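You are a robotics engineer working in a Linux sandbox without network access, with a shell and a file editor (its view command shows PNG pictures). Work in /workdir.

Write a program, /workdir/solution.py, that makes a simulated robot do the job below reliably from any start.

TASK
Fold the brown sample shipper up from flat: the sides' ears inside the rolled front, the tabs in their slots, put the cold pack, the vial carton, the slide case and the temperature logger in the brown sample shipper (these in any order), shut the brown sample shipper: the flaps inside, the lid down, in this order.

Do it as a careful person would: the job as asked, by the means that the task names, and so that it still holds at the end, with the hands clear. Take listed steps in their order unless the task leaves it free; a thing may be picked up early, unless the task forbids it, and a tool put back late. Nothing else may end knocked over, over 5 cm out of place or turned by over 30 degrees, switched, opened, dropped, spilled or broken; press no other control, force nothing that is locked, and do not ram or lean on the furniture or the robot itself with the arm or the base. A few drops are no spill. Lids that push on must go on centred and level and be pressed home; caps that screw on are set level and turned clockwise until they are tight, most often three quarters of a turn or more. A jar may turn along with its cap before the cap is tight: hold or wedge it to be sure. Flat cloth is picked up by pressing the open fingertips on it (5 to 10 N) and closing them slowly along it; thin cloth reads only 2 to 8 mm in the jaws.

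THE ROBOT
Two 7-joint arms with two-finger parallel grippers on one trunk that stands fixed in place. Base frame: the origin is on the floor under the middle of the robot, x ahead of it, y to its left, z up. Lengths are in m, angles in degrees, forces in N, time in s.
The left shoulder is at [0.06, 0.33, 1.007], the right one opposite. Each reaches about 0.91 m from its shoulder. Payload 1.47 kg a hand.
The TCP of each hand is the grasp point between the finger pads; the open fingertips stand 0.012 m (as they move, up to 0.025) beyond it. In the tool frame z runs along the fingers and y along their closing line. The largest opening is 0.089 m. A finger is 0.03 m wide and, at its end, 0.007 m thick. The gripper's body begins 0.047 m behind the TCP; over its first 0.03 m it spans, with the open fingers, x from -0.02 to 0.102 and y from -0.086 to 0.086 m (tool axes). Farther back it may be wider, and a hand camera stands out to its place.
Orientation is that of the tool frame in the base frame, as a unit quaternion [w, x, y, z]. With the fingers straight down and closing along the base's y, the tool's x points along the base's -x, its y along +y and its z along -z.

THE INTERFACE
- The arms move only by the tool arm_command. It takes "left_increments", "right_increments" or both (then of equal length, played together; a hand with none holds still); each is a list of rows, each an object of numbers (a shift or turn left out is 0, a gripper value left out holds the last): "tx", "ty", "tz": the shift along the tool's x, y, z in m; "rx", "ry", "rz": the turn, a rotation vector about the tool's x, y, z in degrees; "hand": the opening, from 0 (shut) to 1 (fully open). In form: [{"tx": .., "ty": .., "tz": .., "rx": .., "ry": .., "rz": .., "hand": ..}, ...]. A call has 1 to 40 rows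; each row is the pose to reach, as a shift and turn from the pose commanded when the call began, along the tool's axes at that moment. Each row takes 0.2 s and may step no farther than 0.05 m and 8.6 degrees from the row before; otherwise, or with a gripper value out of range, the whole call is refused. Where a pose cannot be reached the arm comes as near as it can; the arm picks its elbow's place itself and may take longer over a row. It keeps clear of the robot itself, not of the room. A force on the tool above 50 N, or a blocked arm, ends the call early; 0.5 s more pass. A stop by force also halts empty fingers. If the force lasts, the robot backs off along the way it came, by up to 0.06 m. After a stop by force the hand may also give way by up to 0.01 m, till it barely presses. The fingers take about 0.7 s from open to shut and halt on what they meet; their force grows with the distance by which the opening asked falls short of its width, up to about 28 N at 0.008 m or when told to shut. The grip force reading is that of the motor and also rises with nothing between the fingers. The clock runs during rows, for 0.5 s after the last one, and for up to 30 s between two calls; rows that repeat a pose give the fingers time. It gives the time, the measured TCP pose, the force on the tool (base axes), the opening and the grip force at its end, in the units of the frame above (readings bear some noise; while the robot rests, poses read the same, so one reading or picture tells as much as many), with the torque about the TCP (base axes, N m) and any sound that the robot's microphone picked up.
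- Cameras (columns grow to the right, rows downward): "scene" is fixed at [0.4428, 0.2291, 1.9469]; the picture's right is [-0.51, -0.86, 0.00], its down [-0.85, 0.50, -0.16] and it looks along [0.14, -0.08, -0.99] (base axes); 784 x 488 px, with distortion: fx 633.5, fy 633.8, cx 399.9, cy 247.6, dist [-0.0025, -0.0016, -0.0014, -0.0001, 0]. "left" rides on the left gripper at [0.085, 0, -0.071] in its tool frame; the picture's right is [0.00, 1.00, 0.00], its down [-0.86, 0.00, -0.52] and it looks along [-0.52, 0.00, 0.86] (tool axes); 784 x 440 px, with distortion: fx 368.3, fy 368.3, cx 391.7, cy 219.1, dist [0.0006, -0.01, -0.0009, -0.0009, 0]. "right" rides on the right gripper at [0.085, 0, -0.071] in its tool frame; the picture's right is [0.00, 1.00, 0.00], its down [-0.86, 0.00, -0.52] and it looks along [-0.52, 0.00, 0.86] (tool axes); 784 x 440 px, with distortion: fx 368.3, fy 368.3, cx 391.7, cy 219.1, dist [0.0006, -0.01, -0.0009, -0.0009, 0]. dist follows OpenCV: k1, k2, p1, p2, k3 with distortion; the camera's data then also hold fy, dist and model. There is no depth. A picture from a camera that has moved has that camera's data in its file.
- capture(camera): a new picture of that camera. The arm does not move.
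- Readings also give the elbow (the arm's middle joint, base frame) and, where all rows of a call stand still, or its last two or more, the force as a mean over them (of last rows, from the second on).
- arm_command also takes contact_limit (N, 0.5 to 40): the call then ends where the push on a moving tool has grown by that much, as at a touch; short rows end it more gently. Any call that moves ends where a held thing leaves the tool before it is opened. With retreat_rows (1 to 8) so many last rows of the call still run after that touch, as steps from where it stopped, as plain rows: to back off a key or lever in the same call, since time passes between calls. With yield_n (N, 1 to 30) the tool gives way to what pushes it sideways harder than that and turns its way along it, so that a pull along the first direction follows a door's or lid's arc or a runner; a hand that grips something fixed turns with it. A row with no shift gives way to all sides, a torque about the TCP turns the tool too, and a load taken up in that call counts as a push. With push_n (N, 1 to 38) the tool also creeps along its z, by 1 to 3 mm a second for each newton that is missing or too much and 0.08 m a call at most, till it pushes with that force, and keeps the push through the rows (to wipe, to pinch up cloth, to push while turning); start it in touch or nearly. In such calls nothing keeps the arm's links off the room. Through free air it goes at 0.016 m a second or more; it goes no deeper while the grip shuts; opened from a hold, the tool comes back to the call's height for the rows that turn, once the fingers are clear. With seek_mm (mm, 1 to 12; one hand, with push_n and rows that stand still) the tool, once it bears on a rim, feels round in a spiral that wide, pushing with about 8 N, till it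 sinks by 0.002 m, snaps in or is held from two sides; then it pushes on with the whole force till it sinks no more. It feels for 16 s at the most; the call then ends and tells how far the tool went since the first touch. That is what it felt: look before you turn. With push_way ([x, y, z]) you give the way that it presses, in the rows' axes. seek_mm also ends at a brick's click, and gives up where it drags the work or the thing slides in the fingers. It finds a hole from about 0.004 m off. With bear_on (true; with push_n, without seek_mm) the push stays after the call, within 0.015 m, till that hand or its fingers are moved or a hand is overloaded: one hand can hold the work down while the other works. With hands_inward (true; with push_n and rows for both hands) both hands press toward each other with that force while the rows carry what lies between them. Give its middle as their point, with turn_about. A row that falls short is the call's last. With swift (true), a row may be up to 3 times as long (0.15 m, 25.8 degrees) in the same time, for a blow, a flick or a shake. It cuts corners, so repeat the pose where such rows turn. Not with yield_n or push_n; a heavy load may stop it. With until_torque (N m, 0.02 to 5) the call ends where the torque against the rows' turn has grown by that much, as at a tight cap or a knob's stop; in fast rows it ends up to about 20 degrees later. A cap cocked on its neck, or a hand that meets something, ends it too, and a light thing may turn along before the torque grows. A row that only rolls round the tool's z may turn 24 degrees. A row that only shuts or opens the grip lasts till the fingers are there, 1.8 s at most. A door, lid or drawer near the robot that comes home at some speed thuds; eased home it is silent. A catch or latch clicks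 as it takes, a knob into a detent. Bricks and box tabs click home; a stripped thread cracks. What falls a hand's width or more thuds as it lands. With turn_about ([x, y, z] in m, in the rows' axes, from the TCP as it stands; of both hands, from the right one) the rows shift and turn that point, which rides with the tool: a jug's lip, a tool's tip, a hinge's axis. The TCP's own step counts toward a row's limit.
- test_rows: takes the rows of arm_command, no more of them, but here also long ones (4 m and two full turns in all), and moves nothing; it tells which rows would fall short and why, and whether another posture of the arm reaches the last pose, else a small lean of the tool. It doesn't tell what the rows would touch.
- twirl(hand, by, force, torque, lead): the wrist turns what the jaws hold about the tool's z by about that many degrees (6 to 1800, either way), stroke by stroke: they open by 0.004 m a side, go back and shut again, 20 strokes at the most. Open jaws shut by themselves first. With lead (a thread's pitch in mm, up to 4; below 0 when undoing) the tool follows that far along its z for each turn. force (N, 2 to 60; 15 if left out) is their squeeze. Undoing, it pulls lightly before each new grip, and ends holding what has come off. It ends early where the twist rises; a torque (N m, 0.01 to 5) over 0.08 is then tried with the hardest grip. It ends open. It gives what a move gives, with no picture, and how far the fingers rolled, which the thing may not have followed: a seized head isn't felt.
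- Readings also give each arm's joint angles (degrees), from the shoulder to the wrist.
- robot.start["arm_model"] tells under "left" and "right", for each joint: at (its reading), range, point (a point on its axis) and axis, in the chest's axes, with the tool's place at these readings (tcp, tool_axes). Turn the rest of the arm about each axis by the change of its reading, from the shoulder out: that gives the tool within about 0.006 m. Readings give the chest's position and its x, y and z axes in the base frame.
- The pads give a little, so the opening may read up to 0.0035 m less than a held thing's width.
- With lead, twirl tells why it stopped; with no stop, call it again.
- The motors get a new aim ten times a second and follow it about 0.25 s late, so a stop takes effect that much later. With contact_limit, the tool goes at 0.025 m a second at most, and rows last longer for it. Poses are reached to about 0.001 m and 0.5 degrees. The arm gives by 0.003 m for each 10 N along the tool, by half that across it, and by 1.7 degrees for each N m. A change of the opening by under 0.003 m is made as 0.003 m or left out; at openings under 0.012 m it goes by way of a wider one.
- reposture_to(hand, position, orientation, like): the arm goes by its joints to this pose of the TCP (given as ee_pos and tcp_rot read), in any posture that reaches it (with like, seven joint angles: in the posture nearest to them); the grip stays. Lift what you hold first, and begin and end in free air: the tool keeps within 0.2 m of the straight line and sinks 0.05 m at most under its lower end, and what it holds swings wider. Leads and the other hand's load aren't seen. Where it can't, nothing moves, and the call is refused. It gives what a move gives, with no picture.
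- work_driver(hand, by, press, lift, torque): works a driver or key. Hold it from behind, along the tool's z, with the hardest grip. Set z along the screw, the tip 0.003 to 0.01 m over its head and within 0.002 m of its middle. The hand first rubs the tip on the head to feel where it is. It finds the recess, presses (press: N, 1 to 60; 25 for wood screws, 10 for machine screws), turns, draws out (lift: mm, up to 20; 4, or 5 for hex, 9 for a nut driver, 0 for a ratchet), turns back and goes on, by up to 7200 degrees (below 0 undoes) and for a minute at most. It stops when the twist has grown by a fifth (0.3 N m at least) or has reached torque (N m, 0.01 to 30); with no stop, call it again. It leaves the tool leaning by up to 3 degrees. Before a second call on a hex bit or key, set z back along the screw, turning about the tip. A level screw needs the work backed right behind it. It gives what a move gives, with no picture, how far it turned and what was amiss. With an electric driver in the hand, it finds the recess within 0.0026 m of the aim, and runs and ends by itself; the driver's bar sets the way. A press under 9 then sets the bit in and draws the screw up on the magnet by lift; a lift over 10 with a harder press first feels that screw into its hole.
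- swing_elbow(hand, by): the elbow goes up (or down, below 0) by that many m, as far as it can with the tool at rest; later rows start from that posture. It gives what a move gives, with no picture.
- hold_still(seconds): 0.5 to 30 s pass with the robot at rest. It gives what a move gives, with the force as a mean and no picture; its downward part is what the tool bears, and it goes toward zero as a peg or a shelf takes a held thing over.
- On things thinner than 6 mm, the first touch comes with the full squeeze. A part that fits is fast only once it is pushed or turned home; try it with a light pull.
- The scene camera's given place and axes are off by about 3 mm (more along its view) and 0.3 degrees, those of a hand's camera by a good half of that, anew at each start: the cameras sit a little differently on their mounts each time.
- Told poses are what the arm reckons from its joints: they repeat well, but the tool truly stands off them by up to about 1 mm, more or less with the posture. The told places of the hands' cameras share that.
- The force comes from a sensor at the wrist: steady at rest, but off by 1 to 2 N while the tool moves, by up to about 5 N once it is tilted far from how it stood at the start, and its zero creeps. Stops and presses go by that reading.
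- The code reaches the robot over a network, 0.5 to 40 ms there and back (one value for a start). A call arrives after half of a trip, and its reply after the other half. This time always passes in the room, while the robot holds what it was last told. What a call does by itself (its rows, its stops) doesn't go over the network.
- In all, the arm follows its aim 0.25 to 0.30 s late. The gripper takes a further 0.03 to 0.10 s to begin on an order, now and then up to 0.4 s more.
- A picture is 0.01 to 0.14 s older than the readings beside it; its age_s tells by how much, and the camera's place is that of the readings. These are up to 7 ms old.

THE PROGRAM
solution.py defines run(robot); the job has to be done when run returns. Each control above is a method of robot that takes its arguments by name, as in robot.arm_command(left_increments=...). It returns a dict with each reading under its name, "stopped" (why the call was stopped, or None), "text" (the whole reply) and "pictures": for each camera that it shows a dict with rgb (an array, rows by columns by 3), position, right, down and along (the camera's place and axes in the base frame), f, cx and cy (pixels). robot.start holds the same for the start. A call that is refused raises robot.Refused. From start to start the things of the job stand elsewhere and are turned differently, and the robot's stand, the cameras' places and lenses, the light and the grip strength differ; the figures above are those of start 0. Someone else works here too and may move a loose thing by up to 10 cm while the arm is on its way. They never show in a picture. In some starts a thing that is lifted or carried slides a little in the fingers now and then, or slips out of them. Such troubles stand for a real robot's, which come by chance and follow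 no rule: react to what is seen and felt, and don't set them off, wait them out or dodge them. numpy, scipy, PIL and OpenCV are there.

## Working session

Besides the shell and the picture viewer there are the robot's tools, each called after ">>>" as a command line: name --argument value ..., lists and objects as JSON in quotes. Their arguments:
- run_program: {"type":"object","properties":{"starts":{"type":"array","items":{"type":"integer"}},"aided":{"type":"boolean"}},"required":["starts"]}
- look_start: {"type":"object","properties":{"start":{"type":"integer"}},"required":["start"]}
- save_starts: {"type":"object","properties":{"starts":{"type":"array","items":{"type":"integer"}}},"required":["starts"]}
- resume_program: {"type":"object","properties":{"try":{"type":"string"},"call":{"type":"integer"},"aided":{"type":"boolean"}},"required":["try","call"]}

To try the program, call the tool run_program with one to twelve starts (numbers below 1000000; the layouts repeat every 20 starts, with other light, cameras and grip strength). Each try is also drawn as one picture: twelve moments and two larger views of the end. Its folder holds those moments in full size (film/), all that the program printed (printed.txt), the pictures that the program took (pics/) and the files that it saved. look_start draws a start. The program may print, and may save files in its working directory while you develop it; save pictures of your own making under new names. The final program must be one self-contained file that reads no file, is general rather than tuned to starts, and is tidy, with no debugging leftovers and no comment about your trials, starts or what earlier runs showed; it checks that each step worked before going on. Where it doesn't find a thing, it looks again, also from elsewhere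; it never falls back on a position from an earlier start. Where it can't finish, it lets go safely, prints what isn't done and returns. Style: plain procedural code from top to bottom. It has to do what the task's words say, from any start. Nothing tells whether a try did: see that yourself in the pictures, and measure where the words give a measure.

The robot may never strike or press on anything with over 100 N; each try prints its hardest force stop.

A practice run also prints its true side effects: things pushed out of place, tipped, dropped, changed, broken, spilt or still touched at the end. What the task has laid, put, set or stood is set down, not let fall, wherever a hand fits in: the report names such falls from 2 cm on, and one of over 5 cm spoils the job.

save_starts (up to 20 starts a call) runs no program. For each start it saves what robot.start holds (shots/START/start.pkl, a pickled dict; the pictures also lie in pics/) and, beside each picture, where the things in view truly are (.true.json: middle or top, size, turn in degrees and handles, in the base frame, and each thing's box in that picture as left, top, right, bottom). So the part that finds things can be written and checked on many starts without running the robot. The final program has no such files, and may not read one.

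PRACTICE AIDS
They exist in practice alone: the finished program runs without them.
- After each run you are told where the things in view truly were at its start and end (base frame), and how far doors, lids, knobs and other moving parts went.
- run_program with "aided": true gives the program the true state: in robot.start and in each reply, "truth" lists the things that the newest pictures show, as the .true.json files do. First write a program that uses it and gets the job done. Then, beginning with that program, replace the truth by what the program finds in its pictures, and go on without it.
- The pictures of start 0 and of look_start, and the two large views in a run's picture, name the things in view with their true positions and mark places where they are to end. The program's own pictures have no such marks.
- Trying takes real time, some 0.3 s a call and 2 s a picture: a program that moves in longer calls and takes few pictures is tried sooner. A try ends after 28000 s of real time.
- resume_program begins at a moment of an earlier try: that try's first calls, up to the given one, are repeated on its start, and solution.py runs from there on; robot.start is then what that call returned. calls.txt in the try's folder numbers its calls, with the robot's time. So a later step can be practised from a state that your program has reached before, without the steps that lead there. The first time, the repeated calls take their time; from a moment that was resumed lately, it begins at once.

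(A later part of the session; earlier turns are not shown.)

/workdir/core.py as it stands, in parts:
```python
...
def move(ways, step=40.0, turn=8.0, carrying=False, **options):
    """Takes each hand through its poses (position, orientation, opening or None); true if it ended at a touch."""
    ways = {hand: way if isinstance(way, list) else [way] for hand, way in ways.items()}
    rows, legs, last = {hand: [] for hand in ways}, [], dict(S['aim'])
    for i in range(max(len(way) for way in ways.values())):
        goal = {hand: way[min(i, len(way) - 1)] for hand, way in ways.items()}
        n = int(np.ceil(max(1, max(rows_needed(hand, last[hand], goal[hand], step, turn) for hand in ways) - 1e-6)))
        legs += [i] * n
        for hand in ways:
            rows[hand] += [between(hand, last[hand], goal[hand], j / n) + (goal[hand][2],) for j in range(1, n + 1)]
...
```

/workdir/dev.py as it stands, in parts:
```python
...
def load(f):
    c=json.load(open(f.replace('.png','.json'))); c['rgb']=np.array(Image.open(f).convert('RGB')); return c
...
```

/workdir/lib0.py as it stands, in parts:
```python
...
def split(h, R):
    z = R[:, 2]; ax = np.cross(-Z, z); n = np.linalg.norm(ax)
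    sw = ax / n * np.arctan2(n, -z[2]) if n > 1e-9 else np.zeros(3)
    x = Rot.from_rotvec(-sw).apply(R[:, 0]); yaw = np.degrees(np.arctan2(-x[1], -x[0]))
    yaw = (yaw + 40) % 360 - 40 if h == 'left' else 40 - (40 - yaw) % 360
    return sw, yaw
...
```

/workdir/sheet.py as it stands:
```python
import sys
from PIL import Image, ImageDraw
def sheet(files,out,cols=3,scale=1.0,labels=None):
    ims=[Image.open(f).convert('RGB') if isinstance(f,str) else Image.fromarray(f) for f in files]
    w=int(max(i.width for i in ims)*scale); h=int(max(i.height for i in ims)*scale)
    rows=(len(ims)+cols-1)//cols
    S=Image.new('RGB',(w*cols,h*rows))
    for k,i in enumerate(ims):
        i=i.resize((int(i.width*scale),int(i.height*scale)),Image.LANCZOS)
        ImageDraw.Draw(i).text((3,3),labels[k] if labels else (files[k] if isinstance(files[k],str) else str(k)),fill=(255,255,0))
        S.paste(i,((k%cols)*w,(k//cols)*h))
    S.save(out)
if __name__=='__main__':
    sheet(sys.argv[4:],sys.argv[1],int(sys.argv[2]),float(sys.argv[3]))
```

```bash
cd /workdir && cat > endv.py <<'E'
import sys, glob, re, json, os, cv2, numpy as np, dev
exec(''.join(open(f).read() for f in ['core.py', 'see.py']))
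# for each run: the shipper before shutting (scene camera) and at the end (right and left cameras), cropped around the given place
def crop(f, p, half=130):
    pic = dev.load(f); fr = np.column_stack([pic[k] for k in ('right', 'down', 'along')])
    l = (np.array(p) - np.array(pic['position']) * 1000) @ fr
    c, r, h = pic['f'] * l[0] / l[2] + pic['cx'], pic['f'] * l[1] / l[2] + pic['cy'], pic['f'] * half / l[2]
    M = np.array([[125 / h, 0, 125 - c * 125 / h], [0, 125 / h, 125 - r * 125 / h]])
    return cv2.warpAffine(pic['rgb'][..., ::-1].copy(), M, (250, 250), flags=cv2.INTER_CUBIC)
tiles = []
for arg in sys.argv[2:]:
    run, x, y = arg.split(','); run = 'runs/' + run; p = (float(x), float(y), 875)
    sc, ri, le = (sorted(glob.glob(run + '/pics/*_%s.png' % c)) for c in ('scene', 'right', 'left'))
    row = [crop(sc[-2], p), crop(ri[-1], p, 150), crop(le[-1], p, 150)]
    cv2.putText(row[0], run[-3:], (4, 18), 0, 0.6, (0, 0, 255), 2)
    tiles.append(np.hstack(row))
if len(tiles) % 2: tiles.append(np.zeros_like(tiles[0]))
cv2.imwrite(sys.argv[1], np.vstack([np.hstack(tiles[i:i + 2]) for i in range(0, len(tiles), 2)]))
E
python3 endv.py v/e1.png 070_start400,539,-165 070_start403,476,-105 070_start404,565,-168 070_start406,523,-165 070_start407,442,-105 070_start408,396,-105 070_start410,544,-167 070_start411,358,-101 070_start415,463,-109 070_start416,455,-105; head -3 runs/070_start415/calls.txt | cut -c1-200; grep -n -i "reach\|short" runs/070_start415/calls.txt | head -5 | cut -c1-200
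```

```text
1 1.9 s reposture_to
2 3.5 s reposture_to
3 3.5 s capture
```

View /workdir/v/e1.png

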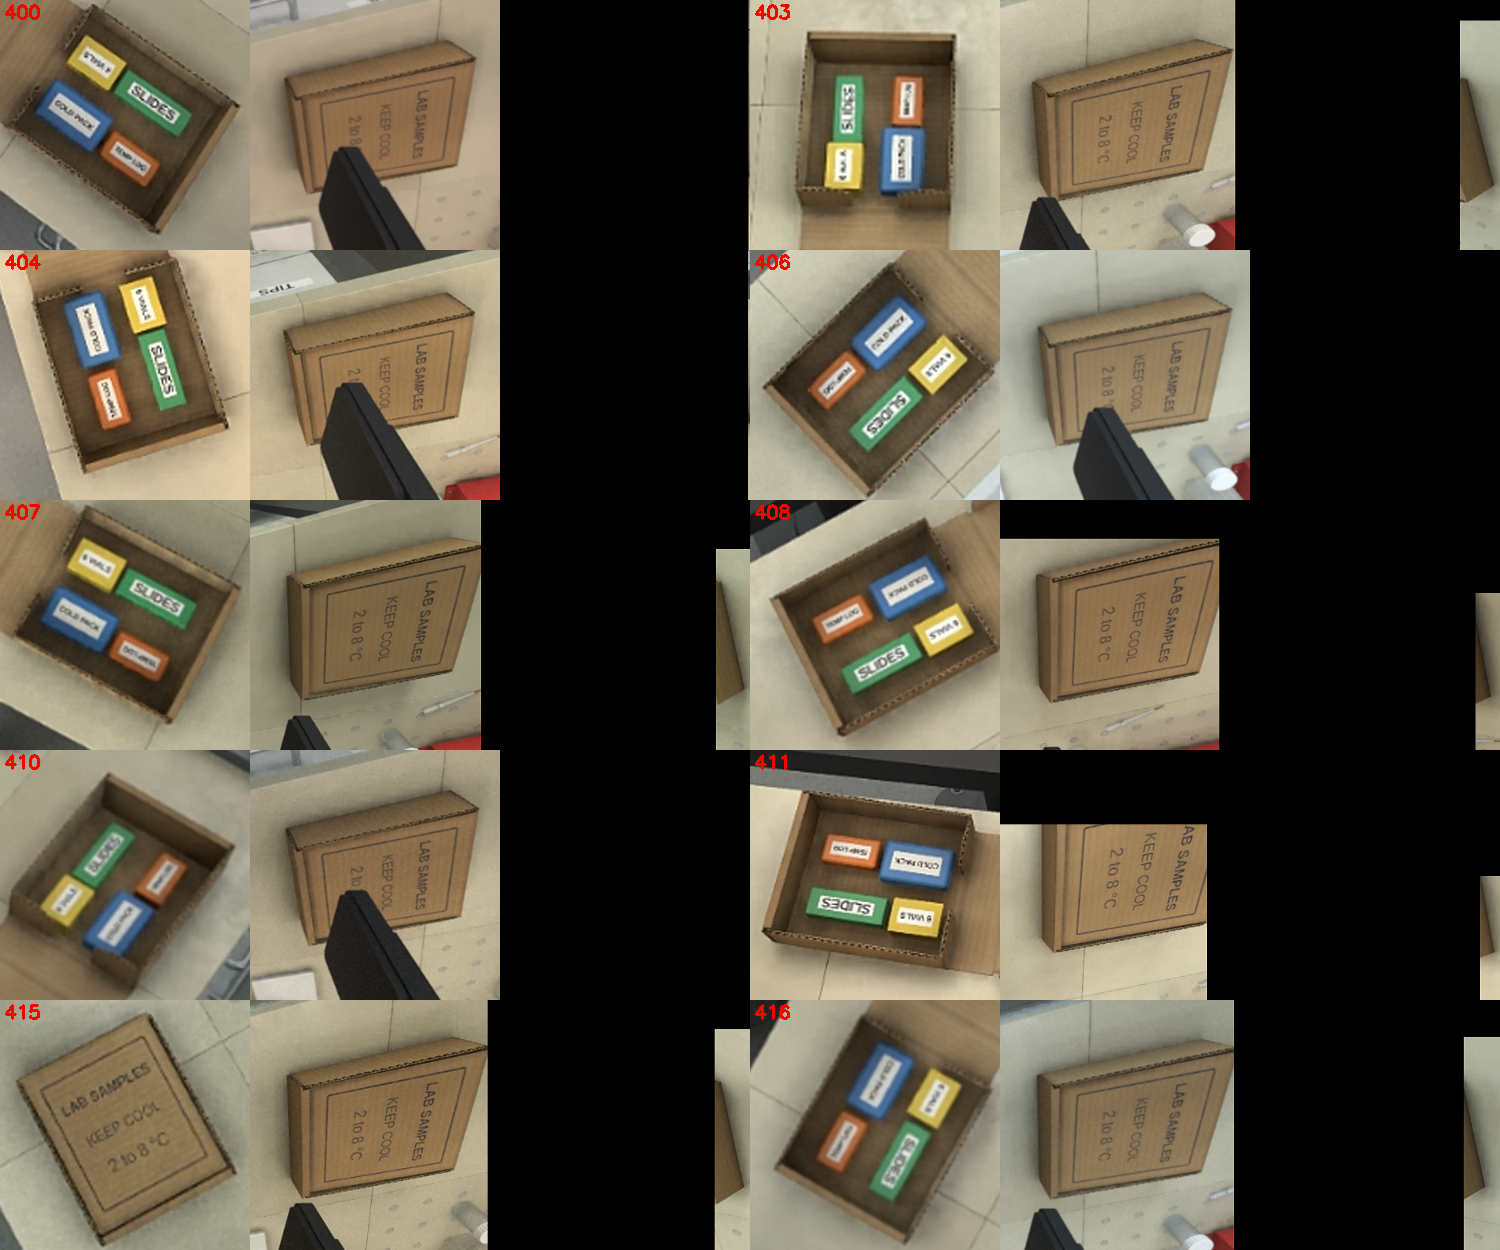

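```bash
cd /workdir && tail -75 runs/070_start415/calls.txt | tr '\n' ';' | sed 's/ s arm_command//g'; echo; ls runs/070_start415/pics/*scene.png | tail -7 | tr '\n' ' '; python3 sheet.py v/a.png 3 0.6 $(ls runs/070_start415/pics/*scene.png | tail -6)
```

```text
469 682.9;470 682.9 s capture;471 682.9 s capture;472 682.9 s capture;473 691.0;474 692.2;475 696.2;476 697.6;477 699.6;478 701.0;479 701.9;480 703.0;481 703.9;482 706.1;483 708.6;484 711.7;485 715.2 s hold_still;486 716.2;487 717.3;488 720.8;489 722.1;490 723.3;491 724.4;492 725.5;493 726.6;494 727.4;495 728.1;496 729.3;497 730.3;498 731.2;499 732.1;500 733.6;501 734.6;502 735.7;503 736.6;504 737.5;505 738.5;506 739.4;507 740.3;508 741.0;509 741.8;510 746.3 s hold_still;511 747.0;512 748.4;513 749.9;514 750.7;515 755.4;516 756.9;517 757.6;518 758.4;519 762.9 s reposture_to;520 764.0 s reposture_to;521 764.0 s capture;522 764.0 s capture;523 764.0 s capture;524 764.3 s capture;525 764.3 s capture;526 764.4 s capture;527 768.0;528 769.1;529 770.1;530 771.0;531 771.9;532 772.8;533 773.8;534 774.5;535 775.2;536 779.7 s hold_still;537 780.4;538 782.3;539 783.0;540 786.1;541 786.2 s capture;542 786.2 s capture;543 786.2 s capture;
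runs/070_start415/pics/460_scene.png runs/070_start415/pics/469_scene.png runs/070_start415/pics/503_scene.png runs/070_start415/pics/513_scene.png runs/070_start415/pics/566_scene.png runs/070_start415/pics/569_scene.png runs/070_start415/pics/586_scene.png 
```

View /workdir/v/a.png

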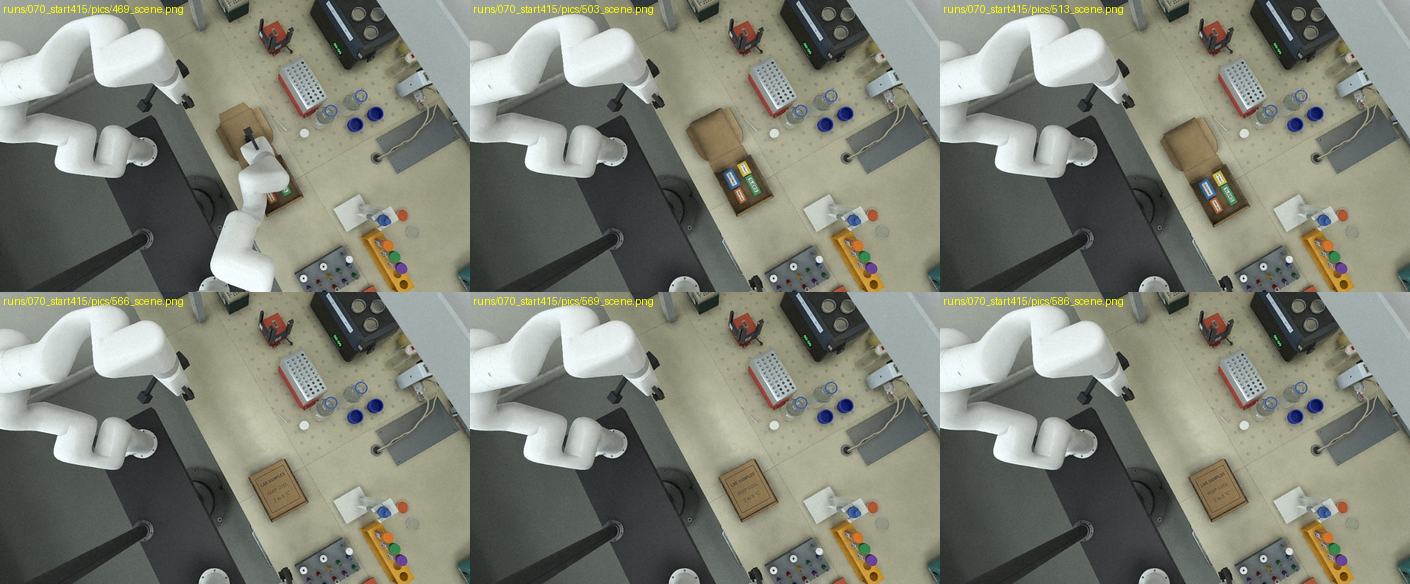

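```bash
cd /workdir; cmp solution.py bak/solution_070.py && echo same
```

```text
same
```

>>> run_program --starts '[421,422,425,429,432,433,434,437,438,439]'

```text
start 421: the program ran to its end; ended at 798 s after 530 calls; force stops 0; side effects: none; picture: runs/071_start421/film.png
truly, at the start (base frame, m): brown sample shipper middle [0.572, 0.222, 0.851], turned -2.0 degrees; cold pack middle [0.451, -0.02, 0.858], turned -87.0 degrees; brown sample shipper inside top [0.573, 0.223, 0.853], turned -2.0 degrees; vial carton middle [0.519, -0.029, 0.861], turned -106.0 degrees; slide case middle [0.637, -0.062, 0.858], turned -91.0 degrees; temperature logger middle [0.708, -0.047, 0.858], turned -100.0 degrees; brown sample shipper left front ear middle [0.47, 0.108, 0.851], turned to -0.0 degrees (shut 90.0, open 0.0); brown sample shipper left side middle [0.473, 0.224, 0.851], turned to 0.0 degrees (shut 90.0, open 0.0); thumb nut middle [0.501, -0.403, 0.876], turned -90.0 degrees; brown sample shipper left back ear middle [0.477, 0.338, 0.851], turned to 0.0 degrees (shut 90.0, open 0.0); brown sample shipper inner wall middle [0.568, 0.056, 0.851], turned to 0.0 degrees (shut 90.0, open 0.0); brown sample shipper front wall middle [0.569, 0.108, 0.851], turned to -0.0 degrees (shut 90.0, open 0.0); brown sample shipper wall top middle [0.569, 0.082, 0.851], turned to 0.0 degrees (shut 90.0, open 0.0); purple vial middle [0.501, -0.445, 0.876], turned -90.0 degrees; thumb nut middle [0.585, -0.403, 0.876], turned -90.0 degrees; brown sample shipper back wall middle [0.576, 0.336, 0.851], turned to -0.0 degrees (shut 90.0, open 0.0)
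truly, at the end (base frame, m): brown sample shipper middle [0.541, -0.166, 0.851], turned -2.0 degrees; brown sample shipper inside top [0.541, -0.164, 0.853], turned -2.0 degrees; brown sample shipper left front ear middle [0.489, -0.252, 0.874], turned to 89.6 degrees (shut 90.0, open 0.0); thumb nut middle [0.501, -0.403, 0.876], turned -90.0 degrees; brown sample shipper wall top middle [0.538, -0.254, 0.896], turned to 91.7 degrees (shut 90.0, open 0.0); purple vial middle [0.501, -0.445, 0.876], turned -90.0 degrees; brown sample shipper left side middle [0.464, -0.163, 0.874], turned to 89.3 degrees (shut 90.0, open 0.0); brown sample shipper left lid wing middle [0.468, -0.161, 0.877], turned to 87.5 degrees (shut 90.0, open 0.0); brown sample shipper front wall middle [0.538, -0.257, 0.874], turned to 89.4 degrees (shut 90.0, open 0.0); brown sample shipper inner wall middle [0.538, -0.25, 0.874], turned to 87.4 degrees (shut 90.0, open 0.0); brown sample shipper lid flap middle [0.538, -0.244, 0.875], turned to 99.3 degrees (shut 90.0, open 0.0); red vial middle [0.543, -0.445, 0.876], turned -90.0 degrees; brown sample shipper lid middle [0.541, -0.161, 0.895], turned to 90.6 degrees (shut 90.0, open 0.0); thumb nut middle [0.585, -0.403, 0.876], turned -90.0 degrees; blue vial middle [0.543, -0.487, 0.876], turned -90.0 degrees; yellow vial middle [0.585, -0.445, 0.876], turned -90.0 degrees
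truly, parts that move: brown sample shipper left front ear turns from 90 (shut) to 0 (open) degrees: -0 at the start, -8.3 to 165.1 on the way, 89.6 at the end; brown sample shipper left side turns from 90 (shut) to 0 (open) degrees: 0 at the start, 0 to 138.4 on the way, 89.3 at the end; brown sample shipper left back ear turns from 90 (shut) to 0 (open) degrees: 0 at the start, -8.2 to 160.8 on the way, 90.7 at the end; brown sample shipper inner wall turns from 90 (shut) to 0 (open) degrees: 0 at the start, 0 to 140.8 on the way, 87.4 at the end; brown sample shipper front wall turns from 90 (shut) to 0 (open) degrees: -0 at the start, -0.2 to 90.8 on the way, 89.4 at the end; brown sample shipper wall top turns from 90 (shut) to 0 (open) degrees: 0 at the start, -0.1 to 93.9 on the way, 91.7 at the end; brown sample shipper back wall turns from 90 (shut) to 0 (open) degrees: -0 at the start, -1.9 to 6.1 on the way, 6.1 at the end; brown sample shipper left lid wing turns from 90 (shut) to 0 (open) degrees: 0 at the start, 0 to 102.6 on the way, 87.5 at the end
The shipper is folded, loaded and shut.

start 422: the program ran to its end; ended at 760 s after 515 calls; force stops 0; side effects: none; picture: runs/071_start422/film.png
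truly, at the start (base frame, m): brown sample shipper middle [0.428, 0.086, 0.851], turned 9.0 degrees; cold pack middle [0.379, -0.2, 0.858], turned -6.0 degrees; brown sample shipper inside top [0.428, 0.088, 0.853], turned 9.0 degrees; vial carton middle [0.47, -0.187, 0.861], turned -91.0 degrees; slide case middle [0.527, -0.188, 0.858], turned -97.0 degrees; temperature logger middle [0.585, -0.1, 0.858], turned -78.0 degrees; brown sample shipper left side middle [0.33, 0.071, 0.851], turned to 0.0 degrees (shut 90.0, open 0.0); brown sample shipper back wall middle [0.411, 0.199, 0.851], turned to -0.0 degrees (shut 90.0, open 0.0); brown sample shipper left back ear middle [0.314, 0.184, 0.851], turned to 0.0 degrees (shut 90.0, open 0.0); brown sample shipper front wall middle [0.445, -0.027, 0.851], turned to -0.0 degrees (shut 90.0, open 0.0); brown sample shipper left front ear middle [0.348, -0.044, 0.851], turned to -0.0 degrees (shut 90.0, open 0.0); brown sample shipper right side middle [0.526, 0.101, 0.851], turned to 0.0 degrees (shut 90.0, open 0.0); brown sample shipper wall top middle [0.449, -0.053, 0.851], turned to 0.0 degrees (shut 90.0, open 0.0); brown sample shipper right back ear middle [0.509, 0.213, 0.851], turned to 0.0 degrees (shut 90.0, open 0.0); brown sample shipper inner wall middle [0.453, -0.078, 0.851], turned to 0.0 degrees (shut 90.0, open 0.0); brown sample shipper right front ear middle [0.544, -0.015, 0.851], turned to -0.0 degrees (shut 90.0, open 0.0)
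truly, at the end (base frame, m): brown sample shipper middle [0.42, -0.106, 0.851], turned -2.0 degrees; brown sample shipper inside top [0.42, -0.105, 0.853], turned -2.0 degrees; brown sample shipper wall top middle [0.416, -0.195, 0.896], turned to 92.8 degrees (shut 90.0, open 0.0); brown sample shipper front wall middle [0.416, -0.198, 0.874], turned to 89.4 degrees (shut 90.0, open 0.0); brown sample shipper inner wall middle [0.417, -0.191, 0.874], turned to 86.3 degrees (shut 90.0, open 0.0); brown sample shipper lid middle [0.421, -0.102, 0.893], turned to 91.7 degrees (shut 90.0, open 0.0); brown sample shipper left side middle [0.344, -0.103, 0.874], turned to 89.5 degrees (shut 90.0, open 0.0); brown sample shipper left lid wing middle [0.348, -0.101, 0.876], turned to 87.6 degrees (shut 90.0, open 0.0); thumb nut middle [0.401, -0.553, 0.876], turned -90.0 degrees; thumb nut middle [0.485, -0.553, 0.876], turned -90.0 degrees; purple vial middle [0.401, -0.595, 0.876], turned -90.0 degrees; brown sample shipper right lid wing middle [0.493, -0.107, 0.876], turned to 87.6 degrees (shut 90.0, open 0.0); brown sample shipper right side middle [0.497, -0.11, 0.874], turned to 89.4 degrees (shut 90.0, open 0.0); thermometer middle [0.569, -0.553, 0.904], turned -90.0 degrees; red vial middle [0.443, -0.595, 0.876], turned -90.0 degrees; hand pipette middle [0.69, -0.45, 0.985], turned -90.0 degrees
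truly, parts that move: brown sample shipper left side turns from 90 (shut) to 0 (open) degrees: 0 at the start, 0 to 137.6 on the way, 89.5 at the end; brown sample shipper back wall turns from 90 (shut) to 0 (open) degrees: -0 at the start, -1.9 to 6.2 on the way, 6.2 at the end; brown sample shipper left back ear turns from 90 (shut) to 0 (open) degrees: 0 at the start, -6.5 to 161.2 on the way, 91.1 at the end; brown sample shipper front wall turns from 90 (shut) to 0 (open) degrees: -0 at the start, -0.2 to 90.8 on the way, 89.4 at the end; brown sample shipper left front ear turns from 90 (shut) to 0 (open) degrees: -0 at the start, -6.5 to 162.8 on the way, 89.6 at the end; brown sample shipper right side turns from 90 (shut) to 0 (open) degrees: 0 at the start, 0 to 136.6 on the way, 89.4 at the end; brown sample shipper wall top turns from 90 (shut) to 0 (open) degrees: 0 at the start, 0 to 95 on the way, 92.8 at the end; brown sample shipper right back ear turns from 90 (shut) to 0 (open) degrees: 0 at the start, -4.4 to 160.2 on the way, 91.8 at the end
The shipper is folded, loaded and shut.

start 425: the program ran to its end; ended at 790 s after 528 calls; force stops 0; side effects: none; picture: runs/071_start425/film.png
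truly, at the start (base frame, m): brown sample shipper middle [0.552, 0.096, 0.851], turned -19.0 degrees; cold pack middle [0.476, -0.185, 0.858], turned -97.0 degrees; brown sample shipper inside top [0.553, 0.097, 0.853], turned -19.0 degrees; vial carton middle [0.631, -0.115, 0.861], turned -78.0 degrees; slide case middle [0.609, -0.21, 0.858], turned -90.0 degrees; temperature logger middle [0.715, -0.231, 0.858], turned -121.0 degrees; brown sample shipper left side middle [0.458, 0.128, 0.851], turned to 0.0 degrees (shut 90.0, open 0.0); brown sample shipper left front ear middle [0.421, 0.017, 0.851], turned to -0.0 degrees (shut 90.0, open 0.0); brown sample shipper left back ear middle [0.495, 0.235, 0.851], turned to 0.0 degrees (shut 90.0, open 0.0); brown sample shipper front wall middle [0.515, -0.012, 0.851], turned to -0.0 degrees (shut 90.0, open 0.0); brown sample shipper wall top middle [0.507, -0.037, 0.851], turned to 0.0 degrees (shut 90.0, open 0.0); brown sample shipper inner wall middle [0.498, -0.061, 0.851], turned to 0.0 degrees (shut 90.0, open 0.0); brown sample shipper back wall middle [0.589, 0.204, 0.851], turned to -0.0 degrees (shut 90.0, open 0.0); brown sample shipper left lid wing middle [0.54, 0.339, 0.851], turned to 0.0 degrees (shut 90.0, open 0.0); brown sample shipper right side middle [0.646, 0.064, 0.851], turned to 0.0 degrees (shut 90.0, open 0.0); brown sample shipper right front ear middle [0.608, -0.047, 0.851], turned to -0.0 degrees (shut 90.0, open 0.0)
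truly, at the end (base frame, m): brown sample shipper middle [0.54, -0.166, 0.851], turned 0.0 degrees; brown sample shipper inside top [0.54, -0.165, 0.853], turned 0.0 degrees; brown sample shipper left front ear middle [0.492, -0.255, 0.874], turned to 89.6 degrees (shut 90.0, open 0.0); brown sample shipper wall top middle [0.54, -0.255, 0.897], turned to 89.2 degrees (shut 90.0, open 0.0); brown sample shipper left lid wing middle [0.467, -0.164, 0.878], turned to 87.5 degrees (shut 90.0, open 0.0); brown sample shipper left side middle [0.463, -0.166, 0.874], turned to 89.1 degrees (shut 90.0, open 0.0); brown sample shipper front wall middle [0.54, -0.258, 0.874], turned to 89.3 degrees (shut 90.0, open 0.0); brown sample shipper inner wall middle [0.54, -0.251, 0.874], turned to 89.9 degrees (shut 90.0, open 0.0); brown sample shipper lid flap middle [0.54, -0.245, 0.876], turned to 99.3 degrees (shut 90.0, open 0.0); brown sample shipper lid middle [0.54, -0.162, 0.895], turned to 90.2 degrees (shut 90.0, open 0.0); thumb nut middle [0.501, -0.553, 0.876], turned -90.0 degrees; purple vial middle [0.501, -0.595, 0.876], turned -90.0 degrees; brown sample shipper right lid wing middle [0.613, -0.165, 0.878], turned to 87.5 degrees (shut 90.0, open 0.0); brown sample shipper right side middle [0.617, -0.166, 0.874], turned to 89.1 degrees (shut 90.0, open 0.0); brown sample shipper back wall middle [0.54, -0.075, 0.874], turned to 90.6 degrees (shut 90.0, open 0.0); thumb nut middle [0.585, -0.553, 0.876], turned -90.0 degrees
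truly, parts that move: brown sample shipper left side turns from 90 (shut) to 0 (open) degrees: 0 at the start, 0 to 139 on the way, 89.1 at the end; brown sample shipper left front ear turns from 90 (shut) to 0 (open) degrees: -0 at the start, -9.6 to 163.5 on the way, 89.6 at the end; brown sample shipper left back ear turns from 90 (shut) to 0 (open) degrees: 0 at the start, -9.6 to 163 on the way, 91.4 at the end; brown sample shipper front wall turns from 90 (shut) to 0 (open) degrees: -0 at the start, -0.2 to 90.8 on the way, 89.3 at the end; brown sample shipper wall top turns from 90 (shut) to 0 (open) degrees: 0 at the start, 0 to 91.4 on the way, 89.2 at the end; brown sample shipper inner wall turns from 90 (shut) to 0 (open) degrees: 0 at the start, 0 to 140 on the way, 89.9 at the end; brown sample shipper back wall turns from 90 (shut) to 0 (open) degrees: -0 at the start, -1.9 to 90.6 on the way, 90.6 at the end; brown sample shipper left lid wing turns from 90 (shut) to 0 (open) degrees: 0 at the start, 0 to 103.7 on the way, 87.5 at the end
The shipper is folded, loaded and shut.

start 429: the program ran to its end; ended at 905 s after 631 calls; force stops 0; side effects: none; picture: runs/071_start429/film.png
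truly, at the start (base frame, m): brown sample shipper middle [0.517, 0.077, 0.851], turned -4.0 degrees; cold pack middle [0.42, -0.233, 0.858], turned -79.0 degrees; brown sample shipper inside top [0.517, 0.079, 0.853], turned -4.0 degrees; vial carton middle [0.508, -0.18, 0.861], turned -87.0 degrees; slide case middle [0.57, -0.206, 0.858], turned -102.0 degrees; temperature logger middle [0.661, -0.187, 0.858], turned -73.0 degrees; brown sample shipper left side middle [0.418, 0.084, 0.851], turned to 0.0 degrees (shut 90.0, open 0.0); brown sample shipper left front ear middle [0.41, -0.033, 0.851], turned to -0.0 degrees (shut 90.0, open 0.0); brown sample shipper left back ear middle [0.426, 0.197, 0.851], turned to 0.0 degrees (shut 90.0, open 0.0); brown sample shipper front wall middle [0.509, -0.037, 0.851], turned to -0.0 degrees (shut 90.0, open 0.0); brown sample shipper wall top middle [0.507, -0.063, 0.851], turned to 0.0 degrees (shut 90.0, open 0.0); brown sample shipper back wall middle [0.524, 0.191, 0.851], turned to -0.0 degrees (shut 90.0, open 0.0); brown sample shipper inner wall middle [0.505, -0.088, 0.851], turned to 0.0 degrees (shut 90.0, open 0.0); brown sample shipper right side middle [0.616, 0.07, 0.851], turned to 0.0 degrees (shut 90.0, open 0.0); brown sample shipper left lid wing middle [0.443, 0.309, 0.851], turned to 0.0 degrees (shut 90.0, open 0.0); brown sample shipper right front ear middle [0.608, -0.046, 0.851], turned to -0.0 degrees (shut 90.0, open 0.0)
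truly, at the end (base frame, m): brown sample shipper middle [0.512, -0.104, 0.851], turned -1.0 degrees; brown sample shipper inside top [0.512, -0.102, 0.853], turned -1.0 degrees; brown sample shipper left front ear middle [0.462, -0.191, 0.874], turned to 89.6 degrees (shut 90.0, open 0.0); brown sample shipper wall top middle [0.51, -0.193, 0.896], turned to 92.5 degrees (shut 90.0, open 0.0); brown sample shipper front wall middle [0.51, -0.196, 0.874], turned to 89.4 degrees (shut 90.0, open 0.0); brown sample shipper inner wall middle [0.51, -0.189, 0.874], turned to 86.6 degrees (shut 90.0, open 0.0); brown sample shipper lid flap middle [0.51, -0.182, 0.873], turned to 100.6 degrees (shut 90.0, open 0.0); thumb nut middle [0.451, -0.553, 0.876], turned -90.0 degrees; brown sample shipper left side middle [0.436, -0.102, 0.874], turned to 89.4 degrees (shut 90.0, open 0.0); brown sample shipper left lid wing middle [0.44, -0.1, 0.876], turned to 87.5 degrees (shut 90.0, open 0.0); brown sample shipper lid middle [0.513, -0.1, 0.894], turned to 91.2 degrees (shut 90.0, open 0.0); purple vial middle [0.451, -0.595, 0.876], turned -90.0 degrees; thumb nut middle [0.535, -0.553, 0.876], turned -90.0 degrees; thermometer middle [0.619, -0.553, 0.904], turned -90.0 degrees; brown sample shipper right lid wing middle [0.585, -0.104, 0.876], turned to 87.5 degrees (shut 90.0, open 0.0); brown sample shipper left back ear middle [0.463, -0.015, 0.874], turned to 91.6 degrees (shut 90.0, open 0.0)
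truly, parts that move: brown sample shipper left side turns from 90 (shut) to 0 (open) degrees: 0 at the start, 0 to 137.3 on the way, 89.4 at the end; brown sample shipper left front ear turns from 90 (shut) to 0 (open) degrees: -0 at the start, -6 to 162.5 on the way, 89.6 at the end; brown sample shipper left back ear turns from 90 (shut) to 0 (open) degrees: 0 at the start, -6 to 161.5 on the way, 91.6 at the end; brown sample shipper front wall turns from 90 (shut) to 0 (open) degrees: -0 at the start, -0.1 to 90.8 on the way, 89.4 at the end; brown sample shipper wall top turns from 90 (shut) to 0 (open) degrees: 0 at the start, 0 to 94.7 on the way, 92.5 at the end; brown sample shipper back wall turns from 90 (shut) to 0 (open) degrees: -0 at the start, -0.6 to 0.3 on the way, 0 at the end; brown sample shipper inner wall turns from 90 (shut) to 0 (open) degrees: 0 at the start, 0 to 136.6 on the way, 86.6 at the end; brown sample shipper right side turns from 90 (shut) to 0 (open) degrees: 0 at the start, 0 to 134.7 on the way, 89.4 at the end
The shipper is folded, loaded and shut.

start 432: the program ran to its end; ended at 765 s after 527 calls; force stops 0; side effects: none; picture: runs/071_start432/film.png
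truly, at the start (base frame, m): brown sample shipper middle [0.403, 0.091, 0.851], turned 12.0 degrees; cold pack middle [0.304, -0.131, 0.858], turned -91.0 degrees; brown sample shipper inside top [0.403, 0.092, 0.853], turned 12.0 degrees; vial carton middle [0.385, -0.157, 0.861], turned -99.0 degrees; slide case middle [0.476, -0.173, 0.858], turned -71.0 degrees; temperature logger middle [0.575, -0.211, 0.858], turned -84.0 degrees; brown sample shipper left side middle [0.306, 0.069, 0.851], turned to 0.0 degrees (shut 90.0, open 0.0); brown sample shipper back wall middle [0.379, 0.202, 0.851], turned to -0.0 degrees (shut 90.0, open 0.0); brown sample shipper left back ear middle [0.282, 0.18, 0.851], turned to 0.0 degrees (shut 90.0, open 0.0); brown sample shipper right side middle [0.5, 0.112, 0.851], turned to 0.0 degrees (shut 90.0, open 0.0); brown sample shipper front wall middle [0.428, -0.021, 0.851], turned to -0.0 degrees (shut 90.0, open 0.0); brown sample shipper right back ear middle [0.476, 0.223, 0.851], turned to 0.0 degrees (shut 90.0, open 0.0); brown sample shipper left front ear middle [0.332, -0.045, 0.851], turned to -0.0 degrees (shut 90.0, open 0.0); brown sample shipper wall top middle [0.433, -0.046, 0.851], turned to 0.0 degrees (shut 90.0, open 0.0); brown sample shipper right front ear middle [0.525, -0.002, 0.851], turned to -0.0 degrees (shut 90.0, open 0.0); brown sample shipper inner wall middle [0.439, -0.071, 0.851], turned to 0.0 degrees (shut 90.0, open 0.0)
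truly, at the end (base frame, m): brown sample shipper middle [0.391, -0.105, 0.851], turned -3.0 degrees; brown sample shipper inside top [0.391, -0.103, 0.853], turned -3.0 degrees; brown sample shipper wall top middle [0.387, -0.194, 0.896], turned to 92.7 degrees (shut 90.0, open 0.0); brown sample shipper front wall middle [0.387, -0.197, 0.874], turned to 89.4 degrees (shut 90.0, open 0.0); brown sample shipper inner wall middle [0.387, -0.19, 0.874], turned to 86.4 degrees (shut 90.0, open 0.0); pipette plunger middle [0.64, -0.45, 1.096], slid to -0.0 (shut 0.0, open 0.014); brown sample shipper lid middle [0.391, -0.101, 0.893], turned to 91.6 degrees (shut 90.0, open 0.0); thumb nut middle [0.351, -0.553, 0.876], turned -90.0 degrees; brown sample shipper left side middle [0.314, -0.102, 0.874], turned to 89.5 degrees (shut 90.0, open 0.0); brown sample shipper left lid wing middle [0.318, -0.1, 0.876], turned to 87.6 degrees (shut 90.0, open 0.0); hand pipette middle [0.64, -0.45, 0.985], turned -90.0 degrees; thumb nut middle [0.435, -0.553, 0.876], turned -90.0 degrees; thermometer middle [0.519, -0.553, 0.904], turned -90.0 degrees; brown sample shipper right lid wing middle [0.463, -0.106, 0.876], turned to 87.5 degrees (shut 90.0, open 0.0); brown sample shipper right side middle [0.467, -0.109, 0.874], turned to 89.4 degrees (shut 90.0, open 0.0); purple vial middle [0.351, -0.595, 0.876], turned -90.0 degrees
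truly, parts that move: brown sample shipper left side turns from 90 (shut) to 0 (open) degrees: 0 at the start, 0 to 137.2 on the way, 89.5 at the end; brown sample shipper back wall turns from 90 (shut) to 0 (open) degrees: -0 at the start, -2 to 90.6 on the way, 90.6 at the end; brown sample shipper left back ear turns from 90 (shut) to 0 (open) degrees: 0 at the start, -5.6 to 162.7 on the way, 91.8 at the end; brown sample shipper right side turns from 90 (shut) to 0 (open) degrees: 0 at the start, 0 to 136.7 on the way, 89.4 at the end; brown sample shipper front wall turns from 90 (shut) to 0 (open) degrees: -0 at the start, -0.1 to 90.8 on the way, 89.4 at the end; brown sample shipper right back ear turns from 90 (shut) to 0 (open) degrees: 0 at the start, -4.6 to 160.7 on the way, 91.1 at the end; brown sample shipper left front ear turns from 90 (shut) to 0 (open) degrees: -0 at the start, -5.7 to 162.1 on the way, 89.6 at the end; brown sample shipper wall top turns from 90 (shut) to 0 (open) degrees: 0 at the start, 0 to 94.9 on the way, 92.7 at the end
The shipper is folded, loaded and shut.

start 433: the program ran to its end; ended at 815 s after 542 calls; force stops 1, the hardest at 52 N; side effects: none; picture: runs/071_start433/film.png
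truly, at the start (base frame, m): brown sample shipper middle [0.384, 0.195, 0.851], turned -15.0 degrees; cold pack middle [0.33, -0.074, 0.858], turned -94.0 degrees; brown sample shipper inside top [0.385, 0.197, 0.853], turned -15.0 degrees; vial carton middle [0.413, -0.09, 0.861], turned 83.0 degrees; slide case middle [0.478, -0.104, 0.858], turned -74.0 degrees; temperature logger middle [0.54, -0.138, 0.858], turned -92.0 degrees; brown sample shipper right side middle [0.48, 0.169, 0.851], turned to 0.0 degrees (shut 90.0, open 0.0); brown sample shipper back wall middle [0.414, 0.306, 0.851], turned to -0.0 degrees (shut 90.0, open 0.0); brown sample shipper right back ear middle [0.51, 0.279, 0.851], turned to 0.0 degrees (shut 90.0, open 0.0); brown sample shipper left side middle [0.288, 0.222, 0.851], turned to 0.0 degrees (shut 90.0, open 0.0); brown sample shipper front wall middle [0.354, 0.085, 0.851], turned to -0.0 degrees (shut 90.0, open 0.0); brown sample shipper right front ear middle [0.449, 0.057, 0.851], turned to -0.0 degrees (shut 90.0, open 0.0); brown sample shipper wall top middle [0.347, 0.06, 0.851], turned to 0.0 degrees (shut 90.0, open 0.0); brown sample shipper left back ear middle [0.319, 0.331, 0.851], turned to 0.0 degrees (shut 90.0, open 0.0); glass vial middle [0.67, 0.202, 0.943], turned -86.0 degrees; glass vial middle [0.67, 0.218, 0.943], turned -73.0 degrees
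truly, at the end (base frame, m): brown sample shipper middle [0.379, -0.106, 0.851], turned -1.0 degrees; brown sample shipper inside top [0.379, -0.104, 0.853], turned -1.0 degrees; brown sample shipper wall top middle [0.377, -0.195, 0.896], turned to 91.5 degrees (shut 90.0, open 0.0); thumb nut middle [0.351, -0.453, 0.876], turned -90.0 degrees; brown sample shipper left front ear middle [0.329, -0.193, 0.874], turned to 89.6 degrees (shut 90.0, open 0.0); brown sample shipper front wall middle [0.377, -0.198, 0.874], turned to 89.4 degrees (shut 90.0, open 0.0); brown sample shipper inner wall middle [0.377, -0.191, 0.874], turned to 87.6 degrees (shut 90.0, open 0.0); brown sample shipper lid flap middle [0.377, -0.184, 0.873], turned to 100.0 degrees (shut 90.0, open 0.0); thumb nut middle [0.435, -0.453, 0.876], turned -90.0 degrees; thermometer middle [0.519, -0.453, 0.904], turned -90.0 degrees; purple vial middle [0.351, -0.495, 0.876], turned -90.0 degrees; red vial middle [0.393, -0.495, 0.876], turned -90.0 degrees; pipette plunger middle [0.64, -0.35, 1.096], slid to -0.0 (shut 0.0, open 0.014); yellow vial middle [0.435, -0.495, 0.876], turned -90.0 degrees; hand pipette middle [0.64, -0.35, 0.985], turned -90.0 degrees; brown sample shipper lid middle [0.379, -0.101, 0.894], turned to 91.4 degrees (shut 90.0, open 0.0)
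truly, parts that move: brown sample shipper right side turns from 90 (shut) to 0 (open) degrees: 0 at the start, 0 to 134.6 on the way, 89.3 at the end; brown sample shipper back wall turns from 90 (shut) to 0 (open) degrees: -0 at the start, -2 to 90.6 on the way, 90.6 at the end; brown sample shipper right back ear turns from 90 (shut) to 0 (open) degrees: 0 at the start, -0.8 to 162.1 on the way, 91.5 at the end; brown sample shipper left side turns from 90 (shut) to 0 (open) degrees: 0 at the start, -0.1 to 139.7 on the way, 89.3 at the end; brown sample shipper front wall turns from 90 (shut) to 0 (open) degrees: -0 at the start, -0.1 to 90.8 on the way, 89.4 at the end; brown sample shipper right front ear turns from 90 (shut) to 0 (open) degrees: -0 at the start, -0.9 to 161.3 on the way, 89.6 at the end; brown sample shipper wall top turns from 90 (shut) to 0 (open) degrees: 0 at the start, 0 to 93.8 on the way, 91.5 at the end; brown sample shipper left back ear turns from 90 (shut) to 0 (open) degrees: 0 at the start, -10.9 to 160.4 on the way, 91.5 at the end
Trouble: stopped in row 2 (left hand): the force on the tool passed its limit at 52 N (the readings are from after the stop); the commanded pose is now the measured one.
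The shipper is folded, loaded and shut.

start 434: the program ran to its end; ended at 783 s after 513 calls; force stops 0; side effects: none; picture: runs/071_start434/film.png
truly, at the start (base frame, m): brown sample shipper middle [0.479, 0.132, 0.851], turned -20.0 degrees; cold pack middle [0.372, -0.181, 0.858], turned -85.0 degrees; brown sample shipper inside top [0.48, 0.133, 0.853], turned -20.0 degrees; vial carton middle [0.455, -0.128, 0.861], turned 87.0 degrees; slide case middle [0.517, -0.183, 0.858], turned -76.0 degrees; temperature logger middle [0.601, -0.174, 0.858], turned -118.0 degrees; brown sample shipper left side middle [0.386, 0.166, 0.851], turned to 0.0 degrees (shut 90.0, open 0.0); brown sample shipper left front ear middle [0.346, 0.057, 0.851], turned to -0.0 degrees (shut 90.0, open 0.0); brown sample shipper inner wall middle [0.421, -0.024, 0.851], turned to 0.0 degrees (shut 90.0, open 0.0); brown sample shipper front wall middle [0.439, 0.025, 0.851], turned to -0.0 degrees (shut 90.0, open 0.0); brown sample shipper wall top middle [0.43, 0.0, 0.851], turned to 0.0 degrees (shut 90.0, open 0.0); brown sample shipper left back ear middle [0.426, 0.273, 0.851], turned to 0.0 degrees (shut 90.0, open 0.0); pipette plunger middle [0.69, -0.4, 1.096], slid to -0.0 (shut 0.0, open 0.014); brown sample shipper back wall middle [0.519, 0.239, 0.851], turned to -0.0 degrees (shut 90.0, open 0.0); hand pipette middle [0.69, -0.4, 0.985], turned -90.0 degrees; brown sample shipper right front ear middle [0.531, -0.012, 0.851], turned to -0.0 degrees (shut 90.0, open 0.0)
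truly, at the end (base frame, m): brown sample shipper middle [0.473, -0.103, 0.851], turned -1.0 degrees; brown sample shipper inside top [0.473, -0.102, 0.853], turned -1.0 degrees; brown sample shipper left front ear middle [0.424, -0.191, 0.874], turned to 89.6 degrees (shut 90.0, open 0.0); brown sample shipper wall top middle [0.472, -0.192, 0.896], turned to 91.6 degrees (shut 90.0, open 0.0); thumb nut middle [0.401, -0.503, 0.876], turned -90.0 degrees; brown sample shipper front wall middle [0.472, -0.195, 0.874], turned to 89.4 degrees (shut 90.0, open 0.0); brown sample shipper inner wall middle [0.472, -0.188, 0.874], turned to 87.5 degrees (shut 90.0, open 0.0); purple vial middle [0.401, -0.545, 0.876], turned -90.0 degrees; thumb nut middle [0.485, -0.503, 0.876], turned -90.0 degrees; brown sample shipper left side middle [0.396, -0.103, 0.874], turned to 89.4 degrees (shut 90.0, open 0.0); brown sample shipper left lid wing middle [0.4, -0.1, 0.876], turned to 87.6 degrees (shut 90.0, open 0.0); red vial middle [0.443, -0.545, 0.876], turned -90.0 degrees; thermometer middle [0.569, -0.503, 0.904], turned -90.0 degrees; brown sample shipper lid middle [0.473, -0.099, 0.893], turned to 91.6 degrees (shut 90.0, open 0.0); yellow vial middle [0.485, -0.545, 0.876], turned -90.0 degrees; pipette plunger middle [0.69, -0.4, 1.096], slid to -0.0 (shut 0.0, open 0.014)
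truly, parts that move: brown sample shipper left side turns from 90 (shut) to 0 (open) degrees: 0 at the start, 0 to 140.3 on the way, 89.4 at the end; brown sample shipper left front ear turns from 90 (shut) to 0 (open) degrees: -0 at the start, -12.3 to 163.5 on the way, 89.6 at the end; brown sample shipper inner wall turns from 90 (shut) to 0 (open) degrees: 0 at the start, 0 to 140.1 on the way, 87.5 at the end; brown sample shipper front wall turns from 90 (shut) to 0 (open) degrees: -0 at the start, -0.2 to 90.8 on the way, 89.4 at the end; brown sample shipper wall top turns from 90 (shut) to 0 (open) degrees: 0 at the start, 0 to 94 on the way, 91.6 at the end; brown sample shipper left back ear turns from 90 (shut) to 0 (open) degrees: 0 at the start, -12.2 to 161.8 on the way, 90.1 at the end; pipette plunger slides from 0 (shut) to 14 (open) mm: -0 at the start, -0 to -0 on the way, -0 at the end; brown sample shipper back wall turns from 90 (shut) to 0 (open) degrees: -0 at the start, -1.9 to 0.3 on the way, -1.9 at the end
The shipper is folded, loaded and shut.

start 437: the program ran to its end; ended at 784 s after 519 calls; force stops 0; side effects: none; picture: runs/071_start437/film.png
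truly, at the start (base frame, m): brown sample shipper middle [0.489, 0.071, 0.851], turned -25.0 degrees; cold pack middle [0.471, -0.214, 0.858], turned -90.0 degrees; brown sample shipper inside top [0.49, 0.073, 0.853], turned -25.0 degrees; vial carton middle [0.51, -0.134, 0.861], turned -91.0 degrees; slide case middle [0.559, -0.167, 0.858], turned -89.0 degrees; temperature logger middle [0.662, -0.128, 0.858], turned 178.0 degrees; brown sample shipper left side middle [0.399, 0.112, 0.851], turned to 0.0 degrees (shut 90.0, open 0.0); brown sample shipper left front ear middle [0.351, 0.006, 0.851], turned to -0.0 degrees (shut 90.0, open 0.0); brown sample shipper inner wall middle [0.42, -0.079, 0.851], turned to 0.0 degrees (shut 90.0, open 0.0); brown sample shipper left back ear middle [0.446, 0.216, 0.851], turned to 0.0 degrees (shut 90.0, open 0.0); brown sample shipper wall top middle [0.431, -0.056, 0.851], turned to -0.0 degrees (shut 90.0, open 0.0); brown sample shipper front wall middle [0.442, -0.033, 0.851], turned to -0.0 degrees (shut 90.0, open 0.0); brown sample shipper back wall middle [0.537, 0.175, 0.851], turned to 0.0 degrees (shut 90.0, open 0.0); brown sample shipper right front ear middle [0.531, -0.076, 0.852], turned to 0.0 degrees (shut 90.0, open 0.0); brown sample shipper right side middle [0.579, 0.03, 0.851], turned to 0.0 degrees (shut 90.0, open 0.0); brown sample shipper left lid wing middle [0.502, 0.314, 0.851], turned to 0.0 degrees (shut 90.0, open 0.0)
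truly, at the end (base frame, m): brown sample shipper middle [0.483, -0.104, 0.851], turned 0.0 degrees; brown sample shipper inside top [0.483, -0.102, 0.853], turned 0.0 degrees; brown sample shipper left front ear middle [0.435, -0.193, 0.874], turned to 89.6 degrees (shut 90.0, open 0.0); brown sample shipper wall top middle [0.483, -0.192, 0.896], turned to 92.2 degrees (shut 90.0, open 0.0); brown sample shipper front wall middle [0.483, -0.196, 0.874], turned to 89.4 degrees (shut 90.0, open 0.0); thumb nut middle [0.451, -0.503, 0.876], turned -90.0 degrees; brown sample shipper inner wall middle [0.483, -0.188, 0.874], turned to 86.9 degrees (shut 90.0, open 0.0); brown sample shipper lid flap middle [0.483, -0.182, 0.875], turned to 100.7 degrees (shut 90.0, open 0.0); brown sample shipper left lid wing middle [0.41, -0.102, 0.877], turned to 87.5 degrees (shut 90.0, open 0.0); brown sample shipper left side middle [0.406, -0.104, 0.874], turned to 89.4 degrees (shut 90.0, open 0.0); purple vial middle [0.451, -0.545, 0.876], turned -90.0 degrees; brown sample shipper lid middle [0.483, -0.099, 0.895], turned to 90.6 degrees (shut 90.0, open 0.0); thumb nut middle [0.535, -0.503, 0.876], turned -90.0 degrees; red vial middle [0.493, -0.545, 0.876], turned -90.0 degrees; yellow vial middle [0.535, -0.545, 0.876], turned -90.0 degrees; thermometer middle [0.619, -0.503, 0.904], turned -90.0 degrees
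truly, parts that move: brown sample shipper left side turns from 90 (shut) to 0 (open) degrees: 0 at the start, 0 to 140 on the way, 89.4 at the end; brown sample shipper left front ear turns from 90 (shut) to 0 (open) degrees: -0 at the start, -11.7 to 163.4 on the way, 89.6 at the end; brown sample shipper inner wall turns from 90 (shut) to 0 (open) degrees: 0 at the start, 0 to 137.9 on the way, 86.9 at the end; brown sample shipper left back ear turns from 90 (shut) to 0 (open) degrees: 0 at the start, -11.6 to 161.7 on the way, 90.1 at the end; brown sample shipper wall top turns from 90 (shut) to 0 (open) degrees: -0 at the start, -0 to 94.5 on the way, 92.2 at the end; brown sample shipper front wall turns from 90 (shut) to 0 (open) degrees: -0 at the start, -0.2 to 90.8 on the way, 89.4 at the end; brown sample shipper back wall turns from 90 (shut) to 0 (open) degrees: 0 at the start, -1.9 to 6.3 on the way, 6.3 at the end; brown sample shipper right front ear turns from 90 (shut) to 0 (open) degrees: 0 at the start, -2.2 to 158.9 on the way, 89.6 at the end
The shipper is folded, loaded and shut.

start 438: the program ran to its end; ended at 782 s after 521 calls; force stops 0; side effects: none; picture: runs/071_start438/film.png
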